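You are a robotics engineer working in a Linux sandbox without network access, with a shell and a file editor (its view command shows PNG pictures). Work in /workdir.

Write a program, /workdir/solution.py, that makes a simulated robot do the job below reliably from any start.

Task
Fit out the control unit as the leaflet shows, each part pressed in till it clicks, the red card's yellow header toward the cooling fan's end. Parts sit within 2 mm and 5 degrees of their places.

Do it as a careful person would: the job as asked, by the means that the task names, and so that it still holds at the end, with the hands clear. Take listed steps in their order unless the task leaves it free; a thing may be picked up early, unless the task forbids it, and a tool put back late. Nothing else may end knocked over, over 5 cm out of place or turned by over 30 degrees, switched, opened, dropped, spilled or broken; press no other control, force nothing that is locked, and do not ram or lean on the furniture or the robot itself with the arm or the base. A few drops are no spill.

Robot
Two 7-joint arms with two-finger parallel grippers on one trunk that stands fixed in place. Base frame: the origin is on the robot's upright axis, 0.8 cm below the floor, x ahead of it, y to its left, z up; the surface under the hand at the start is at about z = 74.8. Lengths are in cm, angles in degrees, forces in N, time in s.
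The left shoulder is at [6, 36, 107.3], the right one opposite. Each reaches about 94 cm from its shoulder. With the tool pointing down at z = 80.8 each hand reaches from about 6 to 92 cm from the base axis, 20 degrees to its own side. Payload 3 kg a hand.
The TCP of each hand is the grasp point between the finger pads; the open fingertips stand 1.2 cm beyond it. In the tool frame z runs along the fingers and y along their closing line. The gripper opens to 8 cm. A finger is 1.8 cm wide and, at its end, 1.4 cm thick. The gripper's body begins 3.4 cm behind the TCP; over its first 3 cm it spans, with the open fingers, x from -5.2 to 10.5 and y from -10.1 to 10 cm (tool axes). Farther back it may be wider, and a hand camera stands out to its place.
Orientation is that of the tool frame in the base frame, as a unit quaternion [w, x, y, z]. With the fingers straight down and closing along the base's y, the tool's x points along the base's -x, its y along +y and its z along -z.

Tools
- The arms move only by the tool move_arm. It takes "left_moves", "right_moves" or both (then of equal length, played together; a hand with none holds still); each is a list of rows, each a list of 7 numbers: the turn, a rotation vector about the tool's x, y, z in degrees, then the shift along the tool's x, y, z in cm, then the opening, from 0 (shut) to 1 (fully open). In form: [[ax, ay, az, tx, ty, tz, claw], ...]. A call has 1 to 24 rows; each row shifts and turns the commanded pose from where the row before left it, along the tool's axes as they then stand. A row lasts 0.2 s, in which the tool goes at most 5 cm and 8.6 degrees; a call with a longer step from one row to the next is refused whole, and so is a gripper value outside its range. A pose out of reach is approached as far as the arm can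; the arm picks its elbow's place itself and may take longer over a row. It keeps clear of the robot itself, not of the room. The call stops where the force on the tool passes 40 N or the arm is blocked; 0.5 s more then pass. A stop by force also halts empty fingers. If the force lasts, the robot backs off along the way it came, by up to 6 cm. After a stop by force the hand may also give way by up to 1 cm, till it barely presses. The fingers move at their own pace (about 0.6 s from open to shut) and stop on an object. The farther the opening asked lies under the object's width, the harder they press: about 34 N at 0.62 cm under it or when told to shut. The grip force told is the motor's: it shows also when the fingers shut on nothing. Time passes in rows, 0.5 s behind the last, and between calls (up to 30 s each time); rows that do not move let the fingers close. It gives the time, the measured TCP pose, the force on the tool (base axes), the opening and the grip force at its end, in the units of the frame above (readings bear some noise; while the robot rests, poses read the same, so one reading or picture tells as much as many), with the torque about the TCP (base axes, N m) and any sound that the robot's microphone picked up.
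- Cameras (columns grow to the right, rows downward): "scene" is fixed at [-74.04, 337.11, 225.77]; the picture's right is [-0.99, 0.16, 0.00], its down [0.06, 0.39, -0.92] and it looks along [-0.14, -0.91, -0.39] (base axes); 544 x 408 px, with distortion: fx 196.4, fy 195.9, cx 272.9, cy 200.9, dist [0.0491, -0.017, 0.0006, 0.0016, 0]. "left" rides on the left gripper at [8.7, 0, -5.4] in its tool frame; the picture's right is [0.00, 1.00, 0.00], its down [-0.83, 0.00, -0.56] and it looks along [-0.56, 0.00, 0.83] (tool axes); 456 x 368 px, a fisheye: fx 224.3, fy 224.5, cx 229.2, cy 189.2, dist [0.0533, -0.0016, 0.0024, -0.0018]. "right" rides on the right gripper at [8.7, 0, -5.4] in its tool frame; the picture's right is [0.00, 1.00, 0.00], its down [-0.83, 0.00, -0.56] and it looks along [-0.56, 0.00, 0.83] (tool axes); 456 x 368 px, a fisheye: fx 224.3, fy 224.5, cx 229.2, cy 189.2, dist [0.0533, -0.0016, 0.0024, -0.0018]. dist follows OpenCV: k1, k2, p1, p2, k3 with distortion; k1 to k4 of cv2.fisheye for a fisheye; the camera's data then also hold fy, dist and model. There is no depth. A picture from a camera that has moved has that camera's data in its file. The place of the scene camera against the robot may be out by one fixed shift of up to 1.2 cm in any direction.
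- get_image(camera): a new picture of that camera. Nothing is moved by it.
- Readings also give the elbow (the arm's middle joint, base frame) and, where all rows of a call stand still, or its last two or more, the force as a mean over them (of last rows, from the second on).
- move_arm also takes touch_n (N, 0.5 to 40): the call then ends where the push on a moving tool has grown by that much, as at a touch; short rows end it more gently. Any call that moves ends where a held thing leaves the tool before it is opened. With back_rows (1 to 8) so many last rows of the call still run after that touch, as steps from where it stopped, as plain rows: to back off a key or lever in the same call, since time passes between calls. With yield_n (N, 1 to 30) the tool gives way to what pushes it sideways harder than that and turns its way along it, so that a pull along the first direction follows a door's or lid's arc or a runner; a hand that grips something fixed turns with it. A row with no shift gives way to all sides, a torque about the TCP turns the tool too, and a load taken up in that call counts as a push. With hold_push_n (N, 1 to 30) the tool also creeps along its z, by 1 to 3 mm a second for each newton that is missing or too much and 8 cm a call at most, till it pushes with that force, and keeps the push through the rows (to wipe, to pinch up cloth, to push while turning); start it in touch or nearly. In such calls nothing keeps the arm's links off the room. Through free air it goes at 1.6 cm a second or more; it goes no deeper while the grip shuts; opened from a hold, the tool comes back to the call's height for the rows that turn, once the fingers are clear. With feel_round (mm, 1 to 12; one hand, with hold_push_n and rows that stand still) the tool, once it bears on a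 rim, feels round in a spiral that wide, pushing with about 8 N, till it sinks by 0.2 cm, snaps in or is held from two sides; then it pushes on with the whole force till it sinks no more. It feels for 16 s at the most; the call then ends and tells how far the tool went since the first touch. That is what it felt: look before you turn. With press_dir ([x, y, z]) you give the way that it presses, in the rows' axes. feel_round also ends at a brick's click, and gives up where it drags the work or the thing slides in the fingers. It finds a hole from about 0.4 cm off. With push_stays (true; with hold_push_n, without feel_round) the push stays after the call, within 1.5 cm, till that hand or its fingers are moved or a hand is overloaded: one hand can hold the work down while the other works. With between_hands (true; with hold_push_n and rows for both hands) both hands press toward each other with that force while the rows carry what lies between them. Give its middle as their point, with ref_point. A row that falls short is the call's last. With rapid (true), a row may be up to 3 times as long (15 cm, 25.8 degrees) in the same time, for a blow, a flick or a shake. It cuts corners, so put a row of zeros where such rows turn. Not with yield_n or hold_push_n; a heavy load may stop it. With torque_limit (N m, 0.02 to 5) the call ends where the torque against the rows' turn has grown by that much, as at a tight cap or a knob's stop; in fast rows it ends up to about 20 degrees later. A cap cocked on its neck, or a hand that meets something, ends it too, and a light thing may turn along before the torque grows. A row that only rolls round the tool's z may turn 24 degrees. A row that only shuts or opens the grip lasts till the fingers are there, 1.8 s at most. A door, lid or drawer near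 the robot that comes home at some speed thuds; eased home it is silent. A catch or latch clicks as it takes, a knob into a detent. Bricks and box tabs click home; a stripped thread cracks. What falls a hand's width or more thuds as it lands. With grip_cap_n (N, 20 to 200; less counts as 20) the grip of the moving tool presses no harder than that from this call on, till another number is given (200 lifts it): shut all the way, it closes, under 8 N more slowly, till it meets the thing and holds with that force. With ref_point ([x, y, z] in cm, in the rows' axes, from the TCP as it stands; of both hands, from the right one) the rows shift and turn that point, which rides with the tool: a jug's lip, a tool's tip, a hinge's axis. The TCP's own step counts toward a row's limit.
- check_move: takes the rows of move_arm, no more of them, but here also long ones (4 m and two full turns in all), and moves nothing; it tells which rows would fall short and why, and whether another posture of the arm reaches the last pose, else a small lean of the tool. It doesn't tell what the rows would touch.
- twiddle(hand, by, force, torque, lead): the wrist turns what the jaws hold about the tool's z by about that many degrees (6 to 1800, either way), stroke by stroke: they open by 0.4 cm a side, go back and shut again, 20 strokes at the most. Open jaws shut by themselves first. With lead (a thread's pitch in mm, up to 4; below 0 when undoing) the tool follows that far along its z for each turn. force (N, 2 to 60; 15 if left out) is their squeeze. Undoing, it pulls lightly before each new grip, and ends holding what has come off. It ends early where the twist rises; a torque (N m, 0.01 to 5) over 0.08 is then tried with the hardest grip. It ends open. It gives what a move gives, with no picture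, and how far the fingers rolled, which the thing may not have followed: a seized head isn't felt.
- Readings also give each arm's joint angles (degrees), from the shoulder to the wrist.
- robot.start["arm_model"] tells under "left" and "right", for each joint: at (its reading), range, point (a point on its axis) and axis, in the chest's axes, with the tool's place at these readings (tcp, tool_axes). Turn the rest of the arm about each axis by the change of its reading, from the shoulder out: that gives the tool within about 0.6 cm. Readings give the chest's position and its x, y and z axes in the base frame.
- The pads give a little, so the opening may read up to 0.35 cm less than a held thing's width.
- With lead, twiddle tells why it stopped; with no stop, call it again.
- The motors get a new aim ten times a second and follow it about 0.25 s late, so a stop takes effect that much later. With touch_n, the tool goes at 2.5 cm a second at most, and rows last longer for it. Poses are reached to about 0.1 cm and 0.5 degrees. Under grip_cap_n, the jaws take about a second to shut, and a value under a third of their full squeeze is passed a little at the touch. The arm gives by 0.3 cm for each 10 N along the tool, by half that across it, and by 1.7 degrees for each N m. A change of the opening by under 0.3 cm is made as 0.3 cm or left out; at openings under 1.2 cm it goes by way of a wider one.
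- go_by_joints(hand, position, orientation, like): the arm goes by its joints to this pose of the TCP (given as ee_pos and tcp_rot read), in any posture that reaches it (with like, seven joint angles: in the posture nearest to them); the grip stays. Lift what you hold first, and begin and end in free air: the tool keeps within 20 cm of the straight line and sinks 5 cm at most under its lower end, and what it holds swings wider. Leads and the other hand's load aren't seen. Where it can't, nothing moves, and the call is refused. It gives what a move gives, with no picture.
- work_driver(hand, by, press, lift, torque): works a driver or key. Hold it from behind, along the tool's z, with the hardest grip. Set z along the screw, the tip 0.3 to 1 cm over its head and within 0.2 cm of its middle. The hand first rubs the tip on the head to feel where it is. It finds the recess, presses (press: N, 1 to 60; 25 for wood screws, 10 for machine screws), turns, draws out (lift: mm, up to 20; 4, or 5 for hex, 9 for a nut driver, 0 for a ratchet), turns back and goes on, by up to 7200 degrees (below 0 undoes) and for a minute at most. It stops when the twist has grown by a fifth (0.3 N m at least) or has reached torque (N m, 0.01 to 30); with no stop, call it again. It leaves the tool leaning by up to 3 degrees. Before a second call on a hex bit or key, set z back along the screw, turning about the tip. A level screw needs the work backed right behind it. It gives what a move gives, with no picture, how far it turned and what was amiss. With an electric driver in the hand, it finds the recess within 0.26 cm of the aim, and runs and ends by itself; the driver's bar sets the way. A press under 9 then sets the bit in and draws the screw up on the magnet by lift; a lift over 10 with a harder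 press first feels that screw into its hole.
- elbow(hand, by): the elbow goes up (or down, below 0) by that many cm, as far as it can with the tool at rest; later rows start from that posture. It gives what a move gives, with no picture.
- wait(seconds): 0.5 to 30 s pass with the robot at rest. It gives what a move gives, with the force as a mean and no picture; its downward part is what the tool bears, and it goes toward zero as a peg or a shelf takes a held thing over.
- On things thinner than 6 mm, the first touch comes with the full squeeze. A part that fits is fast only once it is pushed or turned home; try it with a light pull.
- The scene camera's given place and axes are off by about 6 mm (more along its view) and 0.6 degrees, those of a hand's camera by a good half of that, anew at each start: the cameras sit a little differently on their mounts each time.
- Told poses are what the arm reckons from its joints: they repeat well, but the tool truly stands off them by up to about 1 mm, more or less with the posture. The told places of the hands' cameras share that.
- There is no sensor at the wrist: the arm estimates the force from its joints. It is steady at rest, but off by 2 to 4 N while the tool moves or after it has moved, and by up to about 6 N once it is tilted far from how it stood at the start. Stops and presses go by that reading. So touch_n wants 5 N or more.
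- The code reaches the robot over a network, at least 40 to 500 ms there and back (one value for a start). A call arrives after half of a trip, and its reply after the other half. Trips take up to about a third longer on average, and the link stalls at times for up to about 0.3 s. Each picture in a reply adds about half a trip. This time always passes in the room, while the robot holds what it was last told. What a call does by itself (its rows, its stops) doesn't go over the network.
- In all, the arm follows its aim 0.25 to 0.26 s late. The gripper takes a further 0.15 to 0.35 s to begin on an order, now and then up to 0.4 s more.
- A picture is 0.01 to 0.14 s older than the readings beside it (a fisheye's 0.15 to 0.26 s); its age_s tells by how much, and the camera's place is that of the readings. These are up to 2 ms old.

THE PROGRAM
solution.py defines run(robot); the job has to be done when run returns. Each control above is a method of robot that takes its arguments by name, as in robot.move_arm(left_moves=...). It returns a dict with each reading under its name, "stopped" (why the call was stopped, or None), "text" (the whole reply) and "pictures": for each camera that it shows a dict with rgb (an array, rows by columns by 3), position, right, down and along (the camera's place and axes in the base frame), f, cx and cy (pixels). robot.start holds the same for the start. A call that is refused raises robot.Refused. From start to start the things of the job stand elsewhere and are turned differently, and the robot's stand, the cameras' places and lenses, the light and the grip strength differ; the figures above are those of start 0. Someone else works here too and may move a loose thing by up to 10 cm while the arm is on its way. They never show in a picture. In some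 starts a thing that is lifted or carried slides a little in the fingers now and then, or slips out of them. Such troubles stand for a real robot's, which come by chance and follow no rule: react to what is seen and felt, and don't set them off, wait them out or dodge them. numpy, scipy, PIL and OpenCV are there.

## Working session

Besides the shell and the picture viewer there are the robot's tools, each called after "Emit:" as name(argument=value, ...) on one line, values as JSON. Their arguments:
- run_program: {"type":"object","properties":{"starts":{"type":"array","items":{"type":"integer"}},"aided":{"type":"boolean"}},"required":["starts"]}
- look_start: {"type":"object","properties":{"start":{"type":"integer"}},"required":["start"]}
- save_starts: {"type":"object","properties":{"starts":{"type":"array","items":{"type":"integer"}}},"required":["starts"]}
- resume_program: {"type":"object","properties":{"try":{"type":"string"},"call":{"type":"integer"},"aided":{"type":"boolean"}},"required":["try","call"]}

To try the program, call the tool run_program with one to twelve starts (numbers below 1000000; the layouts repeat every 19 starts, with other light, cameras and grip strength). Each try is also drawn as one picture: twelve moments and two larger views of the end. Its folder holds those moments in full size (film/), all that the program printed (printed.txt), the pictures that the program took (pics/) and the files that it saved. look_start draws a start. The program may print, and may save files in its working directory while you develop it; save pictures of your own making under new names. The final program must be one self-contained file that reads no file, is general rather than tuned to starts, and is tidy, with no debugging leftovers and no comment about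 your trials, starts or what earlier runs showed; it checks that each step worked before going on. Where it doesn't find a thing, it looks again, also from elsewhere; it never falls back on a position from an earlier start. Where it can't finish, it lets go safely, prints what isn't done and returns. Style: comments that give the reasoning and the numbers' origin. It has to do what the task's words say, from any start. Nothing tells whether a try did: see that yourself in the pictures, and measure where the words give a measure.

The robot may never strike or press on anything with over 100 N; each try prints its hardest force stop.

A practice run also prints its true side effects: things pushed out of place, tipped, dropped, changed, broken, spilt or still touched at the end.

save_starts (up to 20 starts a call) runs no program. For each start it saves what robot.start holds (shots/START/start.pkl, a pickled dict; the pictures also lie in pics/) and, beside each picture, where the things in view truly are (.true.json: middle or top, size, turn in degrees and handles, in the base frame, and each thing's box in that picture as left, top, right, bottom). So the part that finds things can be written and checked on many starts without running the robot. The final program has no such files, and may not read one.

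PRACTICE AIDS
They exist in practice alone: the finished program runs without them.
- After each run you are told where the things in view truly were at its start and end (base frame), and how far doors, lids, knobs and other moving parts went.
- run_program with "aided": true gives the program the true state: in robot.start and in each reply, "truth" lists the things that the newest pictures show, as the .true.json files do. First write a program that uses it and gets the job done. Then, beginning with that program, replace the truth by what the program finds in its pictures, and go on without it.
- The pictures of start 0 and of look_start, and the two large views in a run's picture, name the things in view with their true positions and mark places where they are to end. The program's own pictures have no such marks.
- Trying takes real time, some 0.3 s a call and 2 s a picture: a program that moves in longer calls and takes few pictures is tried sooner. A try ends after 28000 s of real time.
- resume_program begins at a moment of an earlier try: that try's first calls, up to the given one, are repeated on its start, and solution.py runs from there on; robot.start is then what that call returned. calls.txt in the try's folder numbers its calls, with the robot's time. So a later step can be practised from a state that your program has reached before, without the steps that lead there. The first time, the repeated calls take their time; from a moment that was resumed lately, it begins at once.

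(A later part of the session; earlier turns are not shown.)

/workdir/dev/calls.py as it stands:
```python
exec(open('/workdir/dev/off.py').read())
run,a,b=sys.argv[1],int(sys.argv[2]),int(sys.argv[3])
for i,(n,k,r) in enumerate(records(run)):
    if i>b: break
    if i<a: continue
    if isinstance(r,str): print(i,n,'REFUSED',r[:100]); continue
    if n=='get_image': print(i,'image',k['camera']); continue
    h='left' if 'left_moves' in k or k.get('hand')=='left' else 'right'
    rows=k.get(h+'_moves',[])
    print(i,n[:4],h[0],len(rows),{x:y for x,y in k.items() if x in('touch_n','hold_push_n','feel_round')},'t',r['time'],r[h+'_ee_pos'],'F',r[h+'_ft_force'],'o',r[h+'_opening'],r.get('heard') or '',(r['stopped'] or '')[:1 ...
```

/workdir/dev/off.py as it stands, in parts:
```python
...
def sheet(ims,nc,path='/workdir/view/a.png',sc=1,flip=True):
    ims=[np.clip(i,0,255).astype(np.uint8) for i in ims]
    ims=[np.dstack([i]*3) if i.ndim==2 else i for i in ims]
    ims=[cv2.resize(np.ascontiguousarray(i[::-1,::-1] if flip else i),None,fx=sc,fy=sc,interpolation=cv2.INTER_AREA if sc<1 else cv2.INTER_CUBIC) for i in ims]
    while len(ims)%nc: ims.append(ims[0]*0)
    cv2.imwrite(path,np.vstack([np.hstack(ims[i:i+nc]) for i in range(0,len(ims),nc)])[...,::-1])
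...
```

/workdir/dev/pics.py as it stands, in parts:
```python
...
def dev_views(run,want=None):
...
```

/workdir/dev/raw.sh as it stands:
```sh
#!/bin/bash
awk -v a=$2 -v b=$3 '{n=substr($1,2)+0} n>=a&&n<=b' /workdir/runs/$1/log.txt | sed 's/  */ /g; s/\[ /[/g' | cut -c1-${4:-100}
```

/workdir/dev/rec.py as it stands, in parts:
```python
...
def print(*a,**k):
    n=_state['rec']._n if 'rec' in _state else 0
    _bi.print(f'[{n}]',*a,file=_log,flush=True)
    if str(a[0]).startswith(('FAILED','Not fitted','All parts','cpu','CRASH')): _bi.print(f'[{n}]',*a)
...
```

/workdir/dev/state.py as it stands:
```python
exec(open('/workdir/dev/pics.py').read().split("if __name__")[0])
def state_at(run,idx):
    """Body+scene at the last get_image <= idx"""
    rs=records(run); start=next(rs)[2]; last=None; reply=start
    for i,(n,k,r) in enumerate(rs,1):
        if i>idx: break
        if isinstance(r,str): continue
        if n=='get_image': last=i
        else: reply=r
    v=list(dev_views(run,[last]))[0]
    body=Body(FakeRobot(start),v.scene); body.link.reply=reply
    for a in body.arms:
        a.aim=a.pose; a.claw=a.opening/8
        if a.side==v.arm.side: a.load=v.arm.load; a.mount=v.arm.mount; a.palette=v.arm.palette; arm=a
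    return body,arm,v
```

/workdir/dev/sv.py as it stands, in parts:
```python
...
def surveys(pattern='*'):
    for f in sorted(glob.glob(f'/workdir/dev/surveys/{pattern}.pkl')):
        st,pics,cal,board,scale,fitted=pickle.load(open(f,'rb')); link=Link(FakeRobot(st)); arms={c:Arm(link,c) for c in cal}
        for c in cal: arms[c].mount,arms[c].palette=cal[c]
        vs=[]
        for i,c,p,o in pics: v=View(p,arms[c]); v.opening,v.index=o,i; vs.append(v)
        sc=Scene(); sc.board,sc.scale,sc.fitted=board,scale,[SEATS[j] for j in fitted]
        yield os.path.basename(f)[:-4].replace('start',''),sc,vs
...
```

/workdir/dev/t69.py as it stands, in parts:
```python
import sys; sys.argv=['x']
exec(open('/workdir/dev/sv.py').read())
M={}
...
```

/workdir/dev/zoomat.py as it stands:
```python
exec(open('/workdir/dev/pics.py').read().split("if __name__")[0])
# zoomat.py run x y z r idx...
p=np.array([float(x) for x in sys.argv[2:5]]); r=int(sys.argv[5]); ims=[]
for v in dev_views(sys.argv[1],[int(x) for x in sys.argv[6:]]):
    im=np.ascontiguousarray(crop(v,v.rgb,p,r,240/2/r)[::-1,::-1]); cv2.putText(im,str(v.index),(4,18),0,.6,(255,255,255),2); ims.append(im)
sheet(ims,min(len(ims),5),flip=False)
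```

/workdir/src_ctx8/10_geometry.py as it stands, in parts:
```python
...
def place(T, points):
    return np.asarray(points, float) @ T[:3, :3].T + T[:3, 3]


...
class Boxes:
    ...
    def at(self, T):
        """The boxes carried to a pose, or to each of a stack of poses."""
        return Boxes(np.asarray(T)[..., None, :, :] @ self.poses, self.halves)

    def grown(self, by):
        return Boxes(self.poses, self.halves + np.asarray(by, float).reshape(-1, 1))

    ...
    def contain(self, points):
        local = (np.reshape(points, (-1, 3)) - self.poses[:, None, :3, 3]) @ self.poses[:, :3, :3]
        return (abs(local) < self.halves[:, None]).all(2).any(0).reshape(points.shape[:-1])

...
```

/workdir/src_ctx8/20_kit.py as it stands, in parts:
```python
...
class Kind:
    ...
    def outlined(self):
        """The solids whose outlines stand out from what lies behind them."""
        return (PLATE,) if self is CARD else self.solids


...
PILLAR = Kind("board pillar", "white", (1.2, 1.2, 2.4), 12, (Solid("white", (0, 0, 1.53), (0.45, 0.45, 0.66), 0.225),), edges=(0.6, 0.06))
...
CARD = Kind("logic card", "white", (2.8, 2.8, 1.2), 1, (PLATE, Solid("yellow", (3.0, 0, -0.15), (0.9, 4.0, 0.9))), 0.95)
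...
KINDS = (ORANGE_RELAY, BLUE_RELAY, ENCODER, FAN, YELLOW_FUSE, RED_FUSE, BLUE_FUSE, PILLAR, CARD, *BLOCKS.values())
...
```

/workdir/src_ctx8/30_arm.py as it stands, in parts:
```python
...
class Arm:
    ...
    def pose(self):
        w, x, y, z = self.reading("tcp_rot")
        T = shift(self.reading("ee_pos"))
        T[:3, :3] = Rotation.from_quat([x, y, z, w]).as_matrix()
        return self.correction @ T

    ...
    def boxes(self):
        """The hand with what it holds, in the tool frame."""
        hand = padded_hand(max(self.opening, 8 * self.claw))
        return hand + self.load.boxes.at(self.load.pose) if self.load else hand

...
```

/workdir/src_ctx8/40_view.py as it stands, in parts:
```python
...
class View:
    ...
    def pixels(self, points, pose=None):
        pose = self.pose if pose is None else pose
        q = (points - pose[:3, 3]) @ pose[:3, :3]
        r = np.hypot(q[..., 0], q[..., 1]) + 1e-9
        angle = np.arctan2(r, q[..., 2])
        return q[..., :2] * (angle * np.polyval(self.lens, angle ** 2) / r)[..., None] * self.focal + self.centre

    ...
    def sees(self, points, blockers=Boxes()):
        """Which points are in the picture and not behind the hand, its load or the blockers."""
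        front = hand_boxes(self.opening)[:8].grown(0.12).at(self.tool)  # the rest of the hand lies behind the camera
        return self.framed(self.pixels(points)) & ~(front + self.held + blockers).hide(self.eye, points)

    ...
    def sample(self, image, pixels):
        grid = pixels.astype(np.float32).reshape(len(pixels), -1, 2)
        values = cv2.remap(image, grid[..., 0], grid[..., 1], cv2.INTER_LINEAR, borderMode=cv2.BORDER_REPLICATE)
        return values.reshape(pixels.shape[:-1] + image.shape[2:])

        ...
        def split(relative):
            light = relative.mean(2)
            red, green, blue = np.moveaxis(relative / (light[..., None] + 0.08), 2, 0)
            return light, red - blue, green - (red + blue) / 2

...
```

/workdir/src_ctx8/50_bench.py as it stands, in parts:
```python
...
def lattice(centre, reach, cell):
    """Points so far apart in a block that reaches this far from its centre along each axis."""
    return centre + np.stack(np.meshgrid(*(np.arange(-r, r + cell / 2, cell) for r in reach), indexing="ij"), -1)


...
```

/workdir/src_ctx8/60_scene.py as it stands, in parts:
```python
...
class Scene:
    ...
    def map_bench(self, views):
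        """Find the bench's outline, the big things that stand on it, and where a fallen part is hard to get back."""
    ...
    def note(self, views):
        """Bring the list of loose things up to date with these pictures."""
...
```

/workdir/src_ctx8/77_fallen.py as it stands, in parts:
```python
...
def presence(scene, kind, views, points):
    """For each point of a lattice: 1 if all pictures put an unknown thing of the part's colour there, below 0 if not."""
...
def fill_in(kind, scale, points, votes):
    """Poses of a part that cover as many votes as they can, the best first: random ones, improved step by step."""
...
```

```bash
cd /workdir && python3 dev/zoomat.py 027_start173 28.6 1.1 74.5 50 49 91 137 144 148 152 158 169 202 250; dev/raw.sh 027_start173 120 172 | cut -c1-120; python3 dev/calls.py 027_start173 120 160 | grep -v wait | cut -c1-130
```

```text
[124] route right right True 0.0 269.0
[125] HEARD thud
[125] STOP stopped in row 8 (right hand): the held thing left the tool; the commanded pose is now th
[126] HEARD thud
[126] Looking for it: the blue relay slipped out of the fingers.
[144] examine blue relay [nan 0.03] 0.4 0.75
[148] examine blue relay [0.36 0.03] 0.6 0.84
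[152] pick right 1.0 [0. -0.01 0.03 0.09 0. -0. ] 0.0
[158] load right 0.99 0.99 [0.04 -0.02 -0.06] [-0. 0.2 0. ]
[158] route right left True 0.9 348.3
[166] route left left True 0.0 373.5
[169] load left 0.93 0.93 [0.03 0.02 0.03] [0. -0.2 0. ]
[169] board 0.87 [-0.02 -0.03 0.01 0. 0. -0.1 ]
[172] touch 0.58 0 [-0.15 0. -0.56 -0.03 -0.2 -0.12]
120 move r 7 {'touch_n': 8} t 259.8 [56.93, -22.23, 90.16] F [2.6, -0.8, 0.1] o 3.78  
121 move r 1 {} t 261.3 [56.94, -22.21, 90.06] F [-0.2, 0.2, 0.1] o 2.58  
122 move l 1 {} t 262.7 [56.94, -20.54, 88.21] F [-1.3, -1.8, 1.4] o 3.9  
123 move l 4 {} t 264.4 [56.96, -11.82, 94.88] F [-0.9, -3.1, 0.8] o 3.9  
124 move l 18 {} t 269.0 [53.97, 57.93, 104.08] F [0.8, -1.0, 1.0] o 3.9  
125 move r 12 {} t 271.4 [42.04, -8.8, 87.41] F [-0.3, -0.3, -0.8] o 0.0 thud stopped in row 8 (right hand): the held thing left t
127 move r 5 {} t 276.0 [50.48, -13.8, 94.11] F [-1.0, 1.5, -1.4] o 7.94  
129 image right
130 move r 14 {} t 281.9 [46.85, 0.18, 94.07] F [0.5, -0.5, 0.1] o 7.94  
132 image right
133 move r 24 {} t 289.9 [54.1, -57.95, 103.99] F [-0.9, 0.8, 0.1] o 7.94  
134 move r 1 {} t 291.0 [54.09, -57.9, 103.98] F [-1.0, 0.3, 0.0] o 7.94  
135 move l 16 {} t 295.6 [37.48, -1.41, 91.2] F [0.1, -0.6, 1.6] o 8.0  
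137 image left
138 move l 16 {} t 302.1 [54.05, 58.01, 104.08] F [1.4, 0.1, 1.4] o 8.0  
139 move r 14 {} t 305.7 [32.93, -13.7, 88.97] F [1.3, 1.2, -1.1] o 7.94  
141 image right
142 move r 7 {} t 311.0 [28.24, -2.64, 84.39] F [0.2, 0.0, -0.8] o 7.94  
144 image right
145 move r 16 {} t 317.5 [54.17, -57.96, 103.89] F [-0.3, 1.3, -1.6] o 7.94  
146 move l 17 {} t 321.7 [36.33, 1.05, 87.27] F [0.1, -0.5, -0.3] o 8.0  
148 image left
149 move l 16 {} t 331.7 [54.01, 58.02, 104.05] F [0.5, -0.6, 1.2] o 8.0  
150 move r 17 {} t 336.5 [29.92, -0.25, 82.86] F [0.4, -0.1, 0.9] o 3.95  
152 image right
153 move r 1 {} t 339.6 [30.03, -0.14, 82.98] F [-1.1, -0.8, -1.3] o 3.95  
154 move r 16 {'touch_n': 8} t 343.7 [29.95, -0.14, 75.27] F [-0.4, -0.1, 0.0] o 3.95  
155 move r 1 {} t 345.1 [29.94, -0.14, 75.27] F [0.3, 0.8, 0.8] o 2.7  
156 move r 4 {} t 346.7 [29.96, -0.15, 83.09] F [0.4, 0.6, -2.1] o 2.7  
158 image right
159 move r 17 {} t 355.9 [57.04, -21.34, 88.12] F [-0.3, -1.2, -0.9] o 2.7  
160 move l 19 {} t 361.1 [57.17, -10.9, 96.49] F [-0.7, -1.0, -0.2] o 3.88  
```

View /workdir/view/a.png

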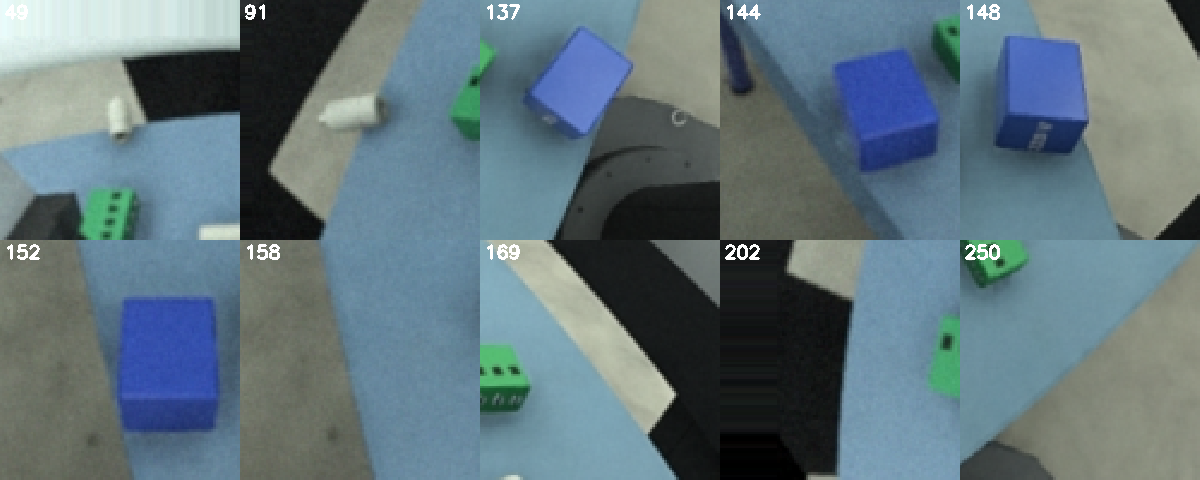

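```bash
cd /workdir; cat src/50_bench* src/55_things*
```

```text
# ---------------------------------------------------------- the bench, coarse

BENCH_GUESS = 74.3  # the data sheet's height, good to about a centimetre; the board gives the true one
TALL = 10  # the cartons and spools that stand about are lower than this
CELL = 0.5
GRID = np.stack(np.meshgrid(np.arange(15, 125, CELL), np.arange(-90, 90, CELL), indexing="ij"), -1)


def lattice(centre, reach, cell):
    """Points so far apart in a block that reaches this far from its centre along each axis."""
    return centre + np.stack(np.meshgrid(*(np.arange(-r, r + cell / 2, cell) for r in reach), indexing="ij"), -1)


def grid_at(height):
    return np.dstack([GRID, np.full(GRID.shape[:2], height)])


def cells_of(points):
    """The grid's indices for these points."""
    cells = np.clip(np.round((points[..., :2] - GRID[0, 0]) / CELL), 0, np.array(GRID.shape[:2]) - 1)
    return tuple(np.moveaxis(cells.astype(int), -1, 0))


def learn_palette(arm, views):
    """The bench's colour in this camera: it is brighter than the circuit board, and bluer than the floor and the leaflet."""
    points = grid_at(BENCH_GUESS)[60:130:2, 90:270:2].reshape(-1, 3)
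    colours = np.vstack([v.sample(v.rgb, v.pixels(points[v.sees(points)])) for v in views if v.arm is arm])
    bright = colours[colours.sum(1) > np.percentile(colours.sum(1), 25)]
    colour = np.median(bright[np.argsort(bright[:, 0] / (bright[:, 2] + 1))[:len(bright) // 3]], 0)
    for tolerance in (0.15, 0.08, 0.05):
        relative = colours / colour
        even = np.ptp(relative, axis=1) < tolerance * relative.mean(1)
        colour = np.median(colours[even], 0)
    arm.palette = colour.astype(np.float32)


def map_of(views, colour, height):
    """How many pictures show this colour at each grid point, and how many show the point at all."""
    points = grid_at(height).reshape(-1, 3)
    hits, looks = np.zeros((2, len(points)))
    for view in views:
        near = np.flatnonzero(np.linalg.norm(points - view.eye, axis=1) < 62)
        for chunk in np.array_split(near[view.sees(points[near])], 4):
            looks[chunk] += 1
            hits[chunk] += view.sample(view.likeness(colour), view.pixels(points[chunk])) > 0.5
    return hits.reshape(GRID.shape[:2]), looks.reshape(GRID.shape[:2])


def disc(diameter):
    return cv2.getStructuringElement(cv2.MORPH_ELLIPSE, (int(diameter) // 2 * 2 + 1,) * 2)


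def patches(mask, least):
    """The cells of each patch of a grid mask that is at least so wide, largest first; small holes don't count."""
    mask = cv2.medianBlur(mask.astype(np.uint8), 5)
    count, labels = cv2.connectedComponents(cv2.morphologyEx(mask, cv2.MORPH_OPEN, disc(least / CELL)))
    return sorted((GRID[labels == i] for i in range(1, count)), key=len, reverse=True)


def rectangle_round(points, height):
    """The smallest rectangle round the points: its pose, with x along the long side, and its size."""
    centre, size, angle = cv2.minAreaRect(np.float32(points))
    return shift(*centre, height) @ turn(Z * (angle + 90 * (size[1] > size[0]))), sorted(size, reverse=True)


def spot_board(views, height, scales):
    """The board's rough pose and scale: where its pattern of black and green sockets, with bench all round, fits the maps best."""
    maps = np.float32(np.dstack([hits / np.maximum(looks, 1) for hits, looks in
                                 (map_of(views, colour, height) for colour in ("bench", "black", "green"))]))
    window = lattice(0, (22, 22, 0), CELL)[:, :, 0, :2]

    def area(solids, margin=0.0):
        """The cells that these solids cover, with weights that add up to one."""
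        inside = np.any([(abs(window - s.middle[:2]) < np.divide(s.size[:2], 2) + margin).all(-1) for s in solids], 0)
        return inside / inside.sum()

    black, green = (area([s for s in SOCKETS if s.family == family]) for family in ("black", "green"))
    pattern = np.float32(np.dstack([4 * (area([CHASSIS], 2) - area([CHASSIS], 0.5)), black - area([CHASSIS]), (green - black) / 2]))
    matches = []
    for yaw, scale in itertools.product(range(0, 360, 3), scales):
        turned = cv2.warpAffine(pattern, cv2.getRotationMatrix2D((22 / CELL,) * 2, yaw, scale), pattern.shape[:2])
        _, score, _, corner = cv2.minMaxLoc(cv2.matchTemplate(maps, turned, cv2.TM_CCORR))
        matches.append((score / scale ** 2, corner, yaw, scale))
    score, corner, yaw, scale = max(matches)
    print("   spot", round(score, 2), yaw, scale)  # DEV
    if score < 0.9:  # a flawless match would give 2.2
        raise Trouble("the board is not in sight")
    return shift(*GRID[corner[::-1]] + 22, height) @ turn(Z * yaw), scale


def leaflet_box(cells, hidden, height):
    """The leaflet's stand, from its patch in the map of where the bench is hidden: it rises from the front edge and leans back."""
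    def front_length(pose):
        depth = cells @ pose[:2, 0]
        return (depth < np.percentile(depth, 0.5) + 1.5).sum()

    def end(start, way):
        """The patch's corners are rounded, so follow the map along the foot; 1 cm more is for safety."""
        steps = start + way * np.arange(0, 6, CELL)
        on = hidden[cells_of(place(facing, [(front + 1.5, step, 0) for step in steps[1:]]))]
        return steps[np.argmin(np.r_[on, False])] + way

    facing = max((turn(Z * angle) for angle in range(-45, 46)), key=front_length)
    depth, across = (cells @ facing[:2, :2]).T
    front = np.percentile(depth, 0.5) - CELL
    across = across[depth < front + 2]
    # It is 30 cm long and leans by 34 degrees; 30 degrees keep on the safe side.
    box = Boxes.spanning([(0, 15, end(across.min(), -1), end(across.max(), 1), -10, 32)])
    return box.at(facing @ shift(front, 0, height) @ turn(Y * 30))


# ------------------------------------------------------------ the loose parts

@dataclass(eq=False)
class Thing:
    """Something loose on the bench; of no kind if it is not one of the parts."""
    kind: Kind
    pose: np.ndarray
    boxes: Boxes   # in its own frame
    misfits: dict  # for each kind that it might be, how badly its outlines fit, in pixels
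    views: list = None  # the close pictures of it
    top_known: bool = False


@dataclass(eq=False)
class Blob:
    """A patch of one colour in a picture, with its outline cast on the surface under it."""
    view: View
    colour: str
    shadow: np.ndarray
    cut: np.ndarray  # where that outline runs along a known thing, which may hide more of it
    area: float
    pixel: float   # cm to a pixel there
    yellow: bool
    middle: np.ndarray


BEARINGS = np.array([(np.cos(a), np.sin(a)) for a in np.arange(24) * np.pi / 12])


def floor_in(view, top, height):
    """The pixels beyond the bench's outline that show a pale floor, rather than a white part that juts out."""
    coarse = np.stack(np.meshgrid(*(np.arange(2.0, n, 4) for n in view.rgb.shape[1::-1])), -1)
    beyond = cv2.resize(1 - cv2.erode(top, disc(3))[cells_of(view.on_level(coarse, height))], view.rgb.shape[1::-1])
    pale = np.float32(beyond * (view.likeness("white") > 0.45))
    light = view.tints[0]
    share, total = (cv2.blur(image, (61, 61)) for image in (pale, pale * light))
    return (beyond > 0) & (share > 0.15) & (light * share < np.maximum(1.15 * total, 1.1 * share))


def find_blobs(view, scene):
    """The patches of the parts' colours in a picture that are not on the control unit or the clutter."""
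    blobs, height = [], scene.height
    known = (scene.clutter + scene.unit_boxes()).grown(0.3)
    for colour in ("warm", "blue", "green", "black", "white"):
        mask = (view.likeness(colour) > 0.45).astype(np.uint8)
        if colour == "white":  # the blurred rim of a warm thing passes for white
            mask &= 1 - cv2.dilate((view.likeness("warm") > 0.45).astype(np.uint8), disc(5))
            mask[floor_in(view, scene.top, height)] = 0
            # The leaflet and the chassis are white too, and a part may lie right beside them.
            pale = (scene.clutter + scene.unit_boxes()[:1]).grown(0.1)
            mask[mask > 0] = ~pale.hide(view.eye, view.on_level(np.argwhere(mask)[:, ::-1], height))
        if colour == "green":  # the wire entries nearly cut a terminal block in two
            mask = cv2.morphologyEx(mask, cv2.MORPH_CLOSE, disc(3))
        mask = cv2.morphologyEx(mask, cv2.MORPH_OPEN, disc(3))
        for contour in cv2.findContours(mask, cv2.RETR_EXTERNAL, cv2.CHAIN_APPROX_NONE)[0]:
            shadow = view.on_level(contour[:, 0].astype(float), height)
            area = cv2.contourArea(np.float32(shadow[:, :2]))
            if len(contour) >= 14 and (5 if colour == "black" else 0.8) < area < 150:
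                inside = cv2.drawContours(np.zeros_like(mask), [contour], 0, 1, -1) & mask
                _, warmth, greenness = (np.median(tint[inside > 0]) for tint in view.tints)
                ray = shadow.mean(0) - view.eye
                middle = shadow.mean(0) + 0.8 * ray / ray[2]  # the parts' middles are some 0.8 cm up
                blobs.append(Blob(view, colour, shadow, known.hide(view.eye, shadow), area, np.linalg.norm(ray) / view.focal[0],
                                  greenness > -0.1 * warmth, middle[:2]))
    # The card's can and chips and the fan's hub are not things of their own.
    hosts = [(b, cv2.convexHull(np.float32(b.shadow[:, :2]))) for b in blobs if b.colour in ("warm", "black")]
    return [b for b in blobs if b.cut.mean() < 0.5 and not any(
        host is not b and cv2.pointPolygonTest(hull, b.shadow.mean(0)[:2].tolist(), False) > 0 for host, hull in hosts)]


def resting_poses(kind):
    """How a part can lie, with how unusual that is: on its broadest face it is steadiest."""
    if kind is CARD:  # on its rest, or slipped half off it
        tilts = [t for t in itertools.product(range(-28, 29, 7), repeat=2) if np.hypot(*t) < 32]
        return [(turn((*tilt, 0)), 0.0) for tilt in tilts]
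    faces = {0: turn(Y * 90), 1: turn(X * 90), 2: np.eye(4)}
    axes = (0, 2) if kind in (PILLAR, FAN) else (0, 1, 2)
    return [(faces[axis], 0.0 if axis == np.argmin(kind.size) else 0.35) for axis in axes]


def match_outlines(kind, blobs, height, scale):
    """The pose in which a part of this kind casts the blobs' outlines best, and the misfit in pixels.

    Outlines are compared by their extents in 24 directions, for each way to lie and each 4 degrees of turn.
    """
    rounding = blobs[0].pixel + 0.04  # blur and bevels take off the corners
    solids = [s for s in kind.solids if s.family == blobs[0].colour]
    vertices = np.vstack([s.shrunk(rounding / scale).vertices(scale) for s in solids])
    faces, oddness = zip(*resting_poses(kind))
    yaws = np.array([turn(Z * yaw) for yaw in range(0, 360 if kind in (PILLAR, CARD) else 180, 4)])
    poses = (yaws[:, None] @ np.array(faces)).reshape(-1, 4, 4)
    turned = vertices @ poses[:, :3, :3].transpose(0, 2, 1)
    extents = turned[..., :2] @ BEARINGS.T
    poses[:, 2, 3] = resting = height - boxes_of(kind.solids, scale).at(poses).lowest()
    poses[:, :2, 3] = np.mean([b.middle for b in blobs], 0)
    unknowns = 3 if kind is CARD else 2  # only the card's height is not given by the bench
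    for _ in range(3):
        misses, slopes = [], []
        for blob in blobs:
            eye, weight = blob.view.eye, 1 / (blob.pixel + 0.03)
            offset = poses[:, :3, 3] - eye
            spread = (height - eye[2]) / (offset[:, 2:] + turned[..., 2])
            cast = (spread[..., None] * (extents + (offset[:, :2] @ BEARINGS.T)[:, None])).max(1)
            seen = (blob.shadow - eye)[:, :2] @ BEARINGS.T
            miss = seen.max(0) + 0.5 * blob.pixel - cast - rounding * spread.mean()
            miss = np.where(blob.cut[seen.argmax(0)], np.maximum(miss, 0.3 * miss), miss)
            misses.append(weight * (miss - np.clip(miss.mean(1, keepdims=True), -0.4 * blob.pixel, 0.4 * blob.pixel)))
            slopes.append(weight * np.dstack([spread.mean(1)[:, None, None] * BEARINGS, -cast / offset[:, 2:]])[..., :unknowns])
        J, transposed = np.hstack(slopes), np.hstack(slopes).transpose(0, 2, 1)
        poses[:, :unknowns, 3] += np.clip(np.linalg.solve(transposed @ J, transposed @ np.hstack(misses)[..., None])[..., 0], -1.5, 1.5)
    # A picture that shows only a piece of the thing must not spoil the others' verdict.
    misfit = np.minimum(np.sqrt(np.square(misses).mean(2)), 4).mean(0) + np.tile(oddness, len(yaws))
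    # Nothing is sunk into the bench, and even on its rest the card's can is only 2.1 cm up.
    misfit += np.maximum(resting - poses[:, 2, 3] - 0.5, 0) + np.maximum(poses[:, 2, 3] - height - 2.7, 0)
    return poses[misfit.argmin()], misfit.min()


def make_things(blobs, height, scale):
    """Group the blobs of several pictures by place and colour, and tell what each group is."""
    groups = []
    for blob in sorted(blobs, key=lambda b: b.pixel * (1 + 3 * b.cut.mean())):
        home = [g for g in groups if g[0].colour == blob.colour and np.linalg.norm(g[0].middle - blob.middle) < 1.8]
        if not home:
            groups.append([blob])
        elif len(home[0]) < 4 and all(b.view is not blob.view for b in home[0]):
            home[0].append(blob)
    things = []
    for group in groups:
        if len(group) == 1 and group[0].cut.any():
            continue
        colour, yellow = group[0].colour, np.mean([b.yellow for b in group]) > 0.5
        kinds = [k for k in KINDS if k.colour == colour and k is not CARD]
        if colour == "warm":  # the card measures 57 square cm; half of that will do, as it may lie aslant
            kinds = [ORANGE_RELAY, YELLOW_FUSE if yellow else RED_FUSE] + [CARD] * int(group[0].area > 28)
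        matches = {kind: match_outlines(kind, group, height, scale) for kind in kinds}
        misfits = {kind: misfit for kind, (_, misfit) in matches.items()}
        kind = min(kinds, key=misfits.get)
        if misfits[kind] < 2.2:
            things.append(Thing(kind, matches[kind][0], boxes_of(kind.solids, scale), misfits))
        else:  # the card's rest, which is white and 1.2 cm high, parts that touch, or something as big as a spool
            pose, size = rectangle_round(group[0].shadow[:, :2], height)
            top, flange = (TALL, 1.0) if colour != "white" and size[0] > 6 else (1.2 * scale, 0.0)
            things.append(Thing(None, pose, Boxes([np.eye(4)], [(size[0] / 2 + flange, size[1] / 2 + flange, top)]), misfits))
    return things
```

```bash
cd /workdir && cat src/20_kit* | sed -n 1,128p; cat dev/sv.py dev/t54.py; cat dev/pics.py | head -40
```

```text
# ------------------------------------------------------------------- the kit
# The figures are the kit's proportions, measured in close hand camera pictures
# and given for a chassis 30 cm long. The whole kit shares one scale, which is
# measured on the board at each run.
# Board frame: origin in the middle of the circuit board's top, x toward the
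# fan's end, y toward the relays. Part frame: origin in the middle of the body,
# axes as the board's when the part is fitted.

BOARD_HEIGHT = 1.6  # the circuit board's top over the bench
# Colours that the pictures do not tell apart for certain.
FAMILY = {"orange": "warm", "red": "warm", "yellow": "warm", "brass": "warm", "socket": "black", "header": "green", "pale": "white"}


@dataclass(frozen=True)
class Solid:
    """An upright block or cylinder of one colour."""
    colour: str
    middle: tuple
    size: tuple
    radius: float = 0.0  # of its upright edges; half its width makes a cylinder
    bevel: float = 0.0   # the radius of all its edges

    @property
    def family(self):
        return FAMILY.get(self.colour, self.colour)

    def shrunk(self, by):
        return replace(self, size=np.maximum(np.array(self.size) - 2 * by, 0), radius=max(self.radius - by, 0))

    def vertices(self, scale):
        half = np.array(self.size) / 2
        if not self.radius:
            return scale * (CORNERS * half + self.middle)
        ring = np.array([(np.cos(a), np.sin(a), z) for a in np.arange(0.5, 20) * np.pi / 10 for z in (-1, 1)])
        return scale * (np.sign(ring) * half + self.radius * (ring - np.sign(ring)) + self.middle)


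def boxes_of(solids, scale):
    return Boxes([shift(scale * np.array(s.middle)) for s in solids], [scale / 2 * np.array(s.size) for s in solids])


@dataclass(frozen=True)
class Kind:
    name: str
    colour: str
    size: tuple
    turns: int = 2       # in so many ways round its z axis does it fit
    extras: tuple = ()   # further solids on the body
    hold: float = 1.15   # how far the fingertips may reach down from its top and still clear the socket
    ways: int = 0        # wire entries of a terminal block
    edges: tuple = (0.0, 0.12)  # the body's radius and bevel

    @property
    def solids(self):
        return (Solid(self.colour, (0, 0, 0), self.size, *self.edges),) + self.extras

    @property
    def outlined(self):
        """The solids whose outlines stand out from what lies behind them."""
        return (PLATE,) if self is CARD else self.solids


RELAY, FUSE = (2.1, 2.8, 3.6), (1.2, 2.6, 2.6)
ORANGE_RELAY = Kind("orange relay", "orange", RELAY)
BLUE_RELAY = Kind("blue relay", "blue", RELAY)
ENCODER = Kind("encoder module", "white", (1.5, 4.2, 4.0), edges=(0, 0.07))
FAN = Kind("cooling fan", "black", (4.0, 4.0, 1.6), 4, (Solid("pale", (0, 0, 0.8), (1.25, 1.25, 0.02), 0.625),), 0.85, edges=(0.3, 0.02))
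YELLOW_FUSE = Kind("yellow fuse", "yellow", FUSE)
RED_FUSE = Kind("red fuse", "red", FUSE)
BLUE_FUSE = Kind("blue fuse", "blue", FUSE)
PILLAR = Kind("board pillar", "white", (1.2, 1.2, 2.4), 12, (Solid("white", (0, 0, 1.53), (0.45, 0.45, 0.66), 0.225),), edges=(0.6, 0.06))
# The card's "body" is its shield can, by which it is held.
PLATE = Solid("red", (0, 0, -0.73), (11.0, 5.2, 0.26))
CARD = Kind("logic card", "white", (2.8, 2.8, 1.2), 1, (PLATE, Solid("yellow", (3.0, 0, -0.15), (0.9, 4.0, 0.9))), 0.95)
BLOCKS = {n: Kind(f"{n}-way terminal block", "green", (0.762 * n + 0.2, 1.5, 2.4), ways=n) for n in (2, 3, 4, 5)}
KINDS = (ORANGE_RELAY, BLUE_RELAY, ENCODER, FAN, YELLOW_FUSE, RED_FUSE, BLUE_FUSE, PILLAR, CARD, *BLOCKS.values())


@dataclass(frozen=True)
class Seat:
    kind: Kind
    x: float
    y: float
    floor: float  # height of the body's underside when the part is home
    entry: float  # how much higher it stands when it bears on the rim, stud or pins


STUDS = tuple(Solid("brass", (x, y, 0.35), (0.5, 0.5, 0.7)) for y in (1.5, -1.9) for x in (1, 10))
# Steps 2 to 8 of the leaflet (step 1 is the bare board). The print beside each
# socket agrees: 24 V is orange, 220 V blue; 20 A is yellow, 10 A red, 15 A blue.
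STEPS = (
    (Seat(ORANGE_RELAY, -12, 6.2, 0.2, 0.8), Seat(BLUE_RELAY, -7.5, 6.2, 0.2, 0.8), Seat(ORANGE_RELAY, -3, 6.2, 0.2, 0.8)),
    (Seat(ENCODER, 2, 6.2, 0.2, 0.8),),
    (Seat(FAN, 10, 6.0, 2.0, 0.5),),
    (Seat(YELLOW_FUSE, -12.5, 0, 0.2, 0.8), Seat(RED_FUSE, -9, 0, 0.2, 0.8), Seat(BLUE_FUSE, -5.5, 0, 0.2, 0.8)),
    tuple(Seat(PILLAR, *stud.middle[:2], 0.0, 0.7) for stud in STUDS),
    (Seat(CARD, 5.5, -0.2, 2.66, 0.7),),
    tuple(Seat(BLOCKS[n], x, -6.8, 0.2, 0.8) for n, x in ((3, -11), (5, -4), (2, 3), (4, 10))),
)
SEATS = sum(STEPS, ())


def socket_of(seat):
    """A socket is its part's outline plus a wall and some play on each side; the fan's is the heat sink."""
    wall, height = (0.37, 2.43) if seat.kind is FAN else (0.375, 0.99) if seat.kind.ways else (0.325, 0.93)
    size = (seat.kind.size[0] + 2 * wall, seat.kind.size[1] + 2 * wall, height)
    return Solid("header" if seat.kind.ways else "socket", (seat.x, seat.y, height / 2), size)


SOCKETS = tuple(socket_of(seat) for seat in SEATS if seat.kind not in (PILLAR, CARD))
CAPACITORS = tuple(Solid("white", (5.5, y, 0.6), (0.9, 0.9, 1.2), 0.45) for y in (4.6, 7.2))
CHASSIS = Solid("circuit board", (0, 0, -BOARD_HEIGHT / 2), (30, 19, BOARD_HEIGHT))
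CHASSIS_RIM = tuple(Solid("white", (side * x, side * y, -BOARD_HEIGHT / 2), (*size, BOARD_HEIGHT))
                    for side in (-1, 1) for x, y, size in ((14.75, 0, (0.5, 19)), (0, 9.25, (30, 0.5))))
CIRCUIT_BOARD = Solid("circuit board", (0, 0, -0.04), (29, 18, 0))
# What shows clearly of the board: the black sockets whole, of the green ones the bright rim, and its own edge.
LANDMARKS = (CIRCUIT_BOARD, *(s if s.colour == "socket" else Solid(s.colour, (*s.middle[:2], s.size[2]), (*s.size[:2], 0))
                              for s in SOCKETS))


def seated_pose(seat, scale):
    return shift(scale * np.array([seat.x, seat.y, seat.floor + seat.kind.size[2] / 2]))


def symmetries(kind):
    return [turn(Z * 360 * i / kind.turns) for i in range(kind.turns)]


import os; os.environ['OMP_NUM_THREADS']=os.environ['OPENBLAS_NUM_THREADS']='1'
exec(open('/workdir/dev/t47.py').read())
import collections
def surveys(pattern='*'):
    for f in sorted(glob.glob(f'/workdir/dev/surveys/{pattern}.pkl')):
        st,pics,cal,board,scale,fitted=pickle.load(open(f,'rb')); link=Link(FakeRobot(st)); arms={c:Arm(link,c) for c in cal}
        for c in cal: arms[c].mount,arms[c].palette=cal[c]
        vs=[]
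        for i,c,p,o in pics: v=View(p,arms[c]); v.opening,v.index=o,i; vs.append(v)
        sc=Scene(); sc.board,sc.scale,sc.fitted=board,scale,[SEATS[j] for j in fitted]
        yield os.path.basename(f)[:-4].replace('start',''),sc,vs
if 'sv.py' in sys.argv[0]:
    for name,sc,vs in surveys(*sys.argv[1:]):
        sc.map_bench(vs); sc.note(vs)
        want=collections.Counter(s.kind.name for s in SEATS if s not in sc.fitted); got=collections.Counter(t.kind.name for t in sc.things if t.kind)
        f=lambda c:' '.join(f"{k.split()[-1] if 'way' not in k else k[:5]}{n}" for k,n in c.items())
        print(name,*(['MISSING',f(want-got)] if want-got else []),'+',f(got-want),'o',sum(not t.kind for t in sc.things),end=' | ',flush=True)
import os; os.environ['OMP_NUM_THREADS']=os.environ['OPENBLAS_NUM_THREADS']='1'
exec(open('/workdir/dev/pics.py').read().split("if __name__")[0])
import re
# cache all surveys' views of the runs: dev/surveys/RUN_IDX.pkl
os.makedirs('/workdir/dev/surveys',exist_ok=True)
for run in sys.argv[1:]:
    idxs=[int(m) for m in re.findall(r'\[(\d+)\]\s+spot',open(f'/workdir/runs/{run}/log.txt').read())]
    rs=records(run); start=next(rs)[2]; reply=start; pics=[]; cal={}; first=None
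    for i,(n,k,r) in enumerate(rs,1):
        if isinstance(r,str): continue
        if n!='get_image': reply=r; continue
        pics.append((i,k['camera'],r['pictures'][k['camera']],reply[k['camera']+'_opening'],r['dev']))
        if r['dev']['things']: cal.setdefault(k['camera'],r['dev']); first=first or r['dev']
    if not first: continue
    if not idxs: idxs=[pics[7][0]]
    for idx in idxs:
        j=[p[0] for p in pics].index(idx); d=first if j==7 else pics[min(j+1,len(pics)-1)][4]
        st=dict(start,pictures={c:dict(p,rgb=None) for c,p in start['pictures'].items()})
        pickle.dump((st,[p[:4] for p in pics[j-7:j+1]],{c:(x['mount'],x['palette']) for c,x in cal.items()},d['board'],d['scale'],d['fitted']),open(f'/workdir/dev/surveys/{run}_{idx:04d}.pkl','wb'))
exec(open('/workdir/dev/off.py').read())
# pics.py run ncols scale idx... : pictures with the board and load models drawn on
def dev_views(run,want=None):
    rs=records(run); start=next(rs)[2]; link=Link(FakeRobot(start))
    for i,(n,k,r) in enumerate(rs,1):
        if isinstance(r,str): continue
        if n!='get_image': link.reply=r; continue
        if want is not None and i>max(want): return
        if want is not None and i not in want: continue
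        cur=link.reply; link.reply=start; a=Arm(link,k['camera']); link.reply=cur
        d=r.get('dev'); sc=Scene()
        if d:
            a.mount,a.palette=d['mount'],d['palette']; a.offsets=d.get('offsets',a.offsets); sc.board,sc.scale=d['board'],d['scale']; sc.fitted=[SEATS[j] for j in d['fitted']]
            if d.get('outline') is not None:
                sc.outline=d['outline']; sc.clutter=Boxes(*d['clutter']); sc.loss=np.ones(GRID.shape[:2])
                sc.top=cv2.fillConvexPoly(np.zeros(GRID.shape[:2],np.uint8),np.int32((sc.outline-GRID[0,0])/CELL)[...,::-1].copy(),1)
            if d['load']: kd=KINDS[d['load'][0]]; a.load=Thing(kd,d['load'][1],boxes_of(kd.solids,sc.scale),{})
            sc.things=[Thing(None if t[0] is None else KINDS[t[0]],t[1],Boxes([np.eye(4)],t[2]) if t[0] is None else boxes_of(KINDS[t[0]].solids,sc.scale),{}) for t in d['things']]
        v=View(r['pictures'][k['camera']],a); v.index=i; v.truth=r.get('truth',[]); v.scene=sc
        yield v
def overlay(v,sc=1,dots=True):
    im=cv2.resize(np.clip(v.rgb,0,255).astype(np.uint8),None,fx=sc,fy=sc,interpolation=cv2.INTER_CUBIC); s=v.scene; b=copy(v); b.held=Boxes()
    def draw(view,solids,pose,col):
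        for _,_,px,_ in visible_outlines(view,solids,pose,s.scale,Boxes()):
            for p in px: cv2.circle(im,tuple(np.round((p+.5)*sc-.5).astype(int).tolist()),0 if sc<2 else 1,col,-1)
    if dots and v.arm.palette is not None:
        draw(v,LANDMARKS,s.board,(255,255,0))
        if v.arm.load: draw(b,v.arm.load.kind.outlined,v.tool@v.arm.load.pose,(255,0,255))
        for t in s.things:
            if t.kind: draw(v,t.kind.outlined,t.pose,(0,255,255))
    im=np.ascontiguousarray(im[::-1,::-1]); cv2.putText(im,str(v.index),(4,18),0,.6,(255,255,255),2)
    return im
if __name__=='__main__' and len(sys.argv)>4:
    sheet([overlay(v,float(sys.argv[3])) for v in dev_views(sys.argv[1],[int(x) for x in sys.argv[4:]])],int(sys.argv[2]),flip=False)
```

```bash
cd /workdir && python3 dev/t54.py $(ls runs | grep -E '^02[67]') && ls dev/surveys | wc -l && cat > dev/t82.py <<'E'
exec(open('/workdir/dev/sv.py').read())
ims=[]; keep=[]
for name,sc,vs in surveys('*_002[0-9]'):
    sc.map_bench(vs); sc.note(vs)
    cards=[t for t in sc.things if t.kind is CARD]
    if not cards: print(name,'no card'); continue
    c=cards[0].pose[:3,3]
    v=min([v for v in vs if v.sees(c+np.array([[0,0,0],[7,0,0],[-7,0,0],[0,7,0],[0,-7,0]])).all()] or vs,key=lambda v:np.linalg.norm(v.eye-c))
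    pts=lattice((*c[:2],sc.height+1),(10,10,0),0.16)[:,:,0]
    im=np.clip(v.sample(v.rgb,v.pixels(pts)),0,255).astype(np.uint8).copy()
    cv2.putText(im,name[:7],(2,10),0,.35,(255,255,255),1); ims.append(im)
print(len(ims)); sheet(ims[-66:],11,flip=False)
E
time python3 dev/t82.py
```

```text
150
53
real	1m41.308s
user	1m36.277s
sys	0m6.016s
```

View /workdir/view/a.png

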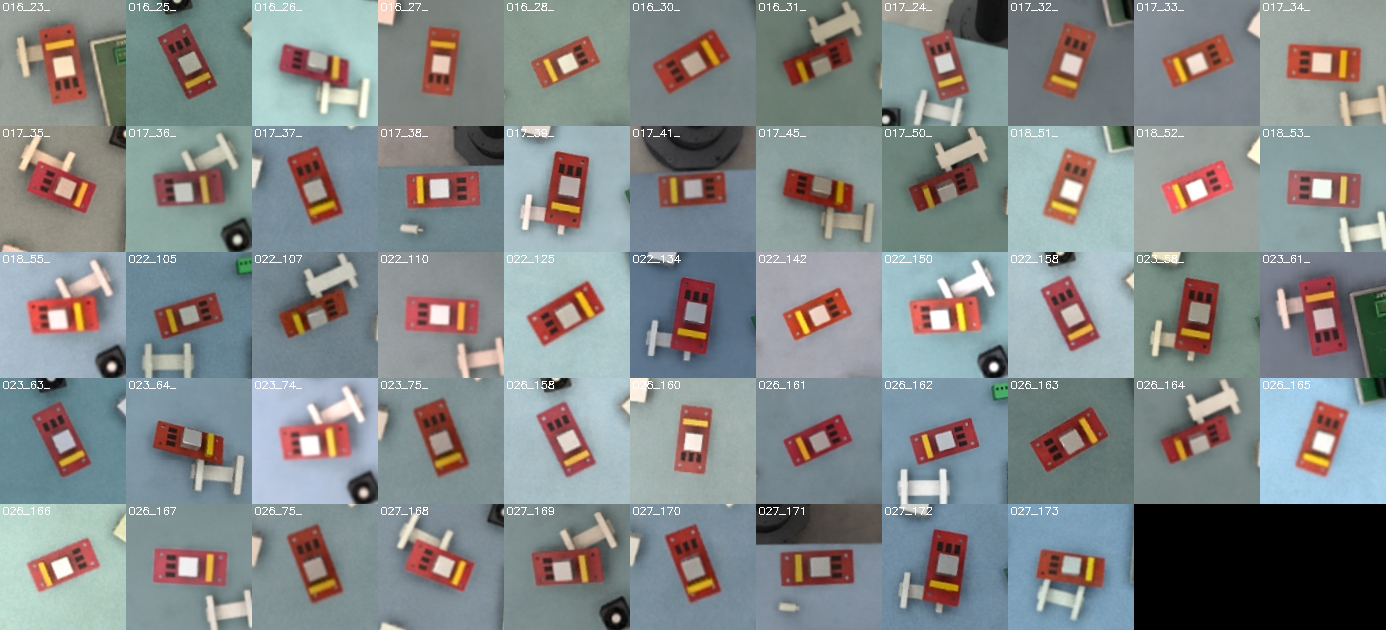

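```bash
cd /workdir && cat > dev/t83.py <<'E'
import os; os.environ['OMP_NUM_THREADS']=os.environ['OPENBLAS_NUM_THREADS']='1'
exec(open('/workdir/dev/state.py').read())
import re
for run in sys.argv[1:]:
    L=open(f'/workdir/runs/{run}/log.txt').read().split('\n'); spot=None; cases=[]
    for l in L:
        m=re.match(r'\[(\d+)\]\s+locate (.*) \[(.*)\] (.*)',l)
        if m: spot=(int(m[1]),m[2],np.array(m[3].split(),float),m[4])
        m=re.match(r'\[(\d+)\]\s+located \[(.*?)\] .* (\S+)$',l)
        if m: cases.append((spot,int(m[1]),m[3]))
    if not cases: continue
    want=[i for (a,*_),b,_ in cases for i in range(a+1,b+1)]
    vs=list(dev_views(run,want))
    for (a,name,p,vote),b,ag in cases:
        views=[v for v in vs if a<v.index<=b]; sc=views[-1].scene; kind=[k for k in KINDS if k.name==name][0]
        reach = max(kind.outlined[0].size) + 1
        points = lattice(p, (reach, reach, 0.7 * reach), reach / 24)
        sc.things = [t for t in sc.things if t.kind or not t.boxes.grown(0.5).at(t.pose).contain(p)]
        votes=presence(sc, kind, views, points)
        poses = fill_in(kind, sc.scale, points, votes)
        solid=kind.outlined[0]; inner = lattice(0, (0.85,) * 3, 0.425).reshape(-1, 3)
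        inner = sc.scale * (inner[np.hypot(*inner.T[:2]) < (1 if kind is PILLAR else 2)] * solid.size / 2 + solid.middle)
        s=map_coordinates(votes,(place(poses[0],inner)-points[0,0,0]).T/(reach/24),order=1,cval=-.5).mean()
        print(run[:3],run[9:],b,name.split()[-1],'vote',vote,'agreed',ag,'fill',round(s,2),flush=True)
E
R=$(grep -l 'located' runs/02*/log.txt runs/01[789]*/log.txt | cut -d/ -f2); echo $R | wc -w; echo $R | xargs -n4 -P2 python3 dev/t83.py 2>&1 | sort
```

```text
13
017 32 295 module vote 1.0 agreed 0.84 fill 0.97
017 36 1060 pillar vote 0.92 agreed 0.83 fill 0.99
017 36 1136 pillar vote 0.25 agreed 0.88 fill 0.99
017 36 1207 pillar vote 0.75 agreed 0.39 fill 1.0
017 36 1222 pillar vote 0.74 agreed 0.42 fill 1.0
017 36 831 pillar vote 0.93 agreed 0.83 fill 0.99
017 36 907 pillar vote 0.25 agreed 0.87 fill 0.99
017 36 982 pillar vote 0.49 agreed 0.85 fill 0.99
017 45 157 relay vote 0.5 agreed 0.92 fill 0.93
017 45 328 relay vote 0.99 agreed 0.88 fill 0.99
018 52 598 card vote 0.86 agreed 0.26 fill 0.11
018 52 614 card vote 0.47 agreed 0.29 fill 0.04
018 52 687 card vote 0.33 agreed 0.3 fill 0.11
018 52 756 card vote 0.27 agreed 0.24 fill 0.07
018 52 771 card vote 0.18 agreed 0.32 fill 0.15
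018 52 844 card vote 0.11 agreed 0.24 fill 0.08
018 52 917 card vote 0.14 agreed 0.24 fill -0.01
018 55 622 card vote 0.9 agreed 0.15 fill -0.04
018 55 637 card vote 0.5 agreed 0.17 fill -0.05
022 134 600 fuse vote 0.32 agreed 0.29 fill 0.01
023 75 180 relay vote 1.0 agreed 0.7 fill 1.0
023 75 224 relay vote 1.0 agreed 0.9 fill 0.99
023 75 262 relay vote 1.0 agreed 0.71 fill 0.98
026 162 624 pillar vote 0.9 agreed 0.89 fill 0.92
027 168 395 fuse vote 0.65 agreed 0.91 fill 1.0
027 168 662 pillar vote 0.94 agreed 0.92 fill 1.0
027 169 1130 block vote 0.34 agreed 1.0 fill -0.22
027 169 456 fuse vote 1.0 agreed 0.79 fill 0.83
027 170 441 fuse vote 0.51 agreed 0.89 fill 0.99
027 171 346 fuse vote 1.0 agreed 0.97 fill 1.0
027 171 557 pillar vote 0.4 agreed 0.91 fill 0.49
027 173 1060 pillar vote 0.41 agreed 0.28 fill 1.0
027 173 1076 pillar vote 0.12 agreed 0.21 fill 1.0
027 173 1150 pillar vote 0.2 agreed 0.95 fill -0.23
027 173 1202 pillar vote 0.27 agreed 0.5 fill -0.11
027 173 1380 pillar vote 0.2 agreed 0.32 fill -0.27
027 173 1395 pillar vote 0.12 agreed 0.21 fill 0.12
027 173 1505 pillar vote 0.15 agreed 0.43 fill -0.06
027 173 1554 pillar vote 0.91 agreed 0.19 fill 0.82
027 173 1570 pillar vote 0.77 agreed 0.29 fill 0.5
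027 173 1639 pillar vote 0.16 agreed 0.44 fill -0.07
027 173 1743 pillar vote 0.1 agreed 0.37 fill -0.02
027 173 1818 pillar vote 0.24 agreed 0.72 fill -0.22
027 173 269 module vote 0.99 agreed 0.97 fill 0.86
027 173 522 fuse vote 0.91 agreed 0.64 fill 0.89
027 173 699 pillar vote 1.0 agreed 0.2 fill 1.0
027 173 714 pillar vote 1.0 agreed 0.3 fill 1.0
027 173 969 pillar vote 0.24 agreed 0.88 fill 0.84
```

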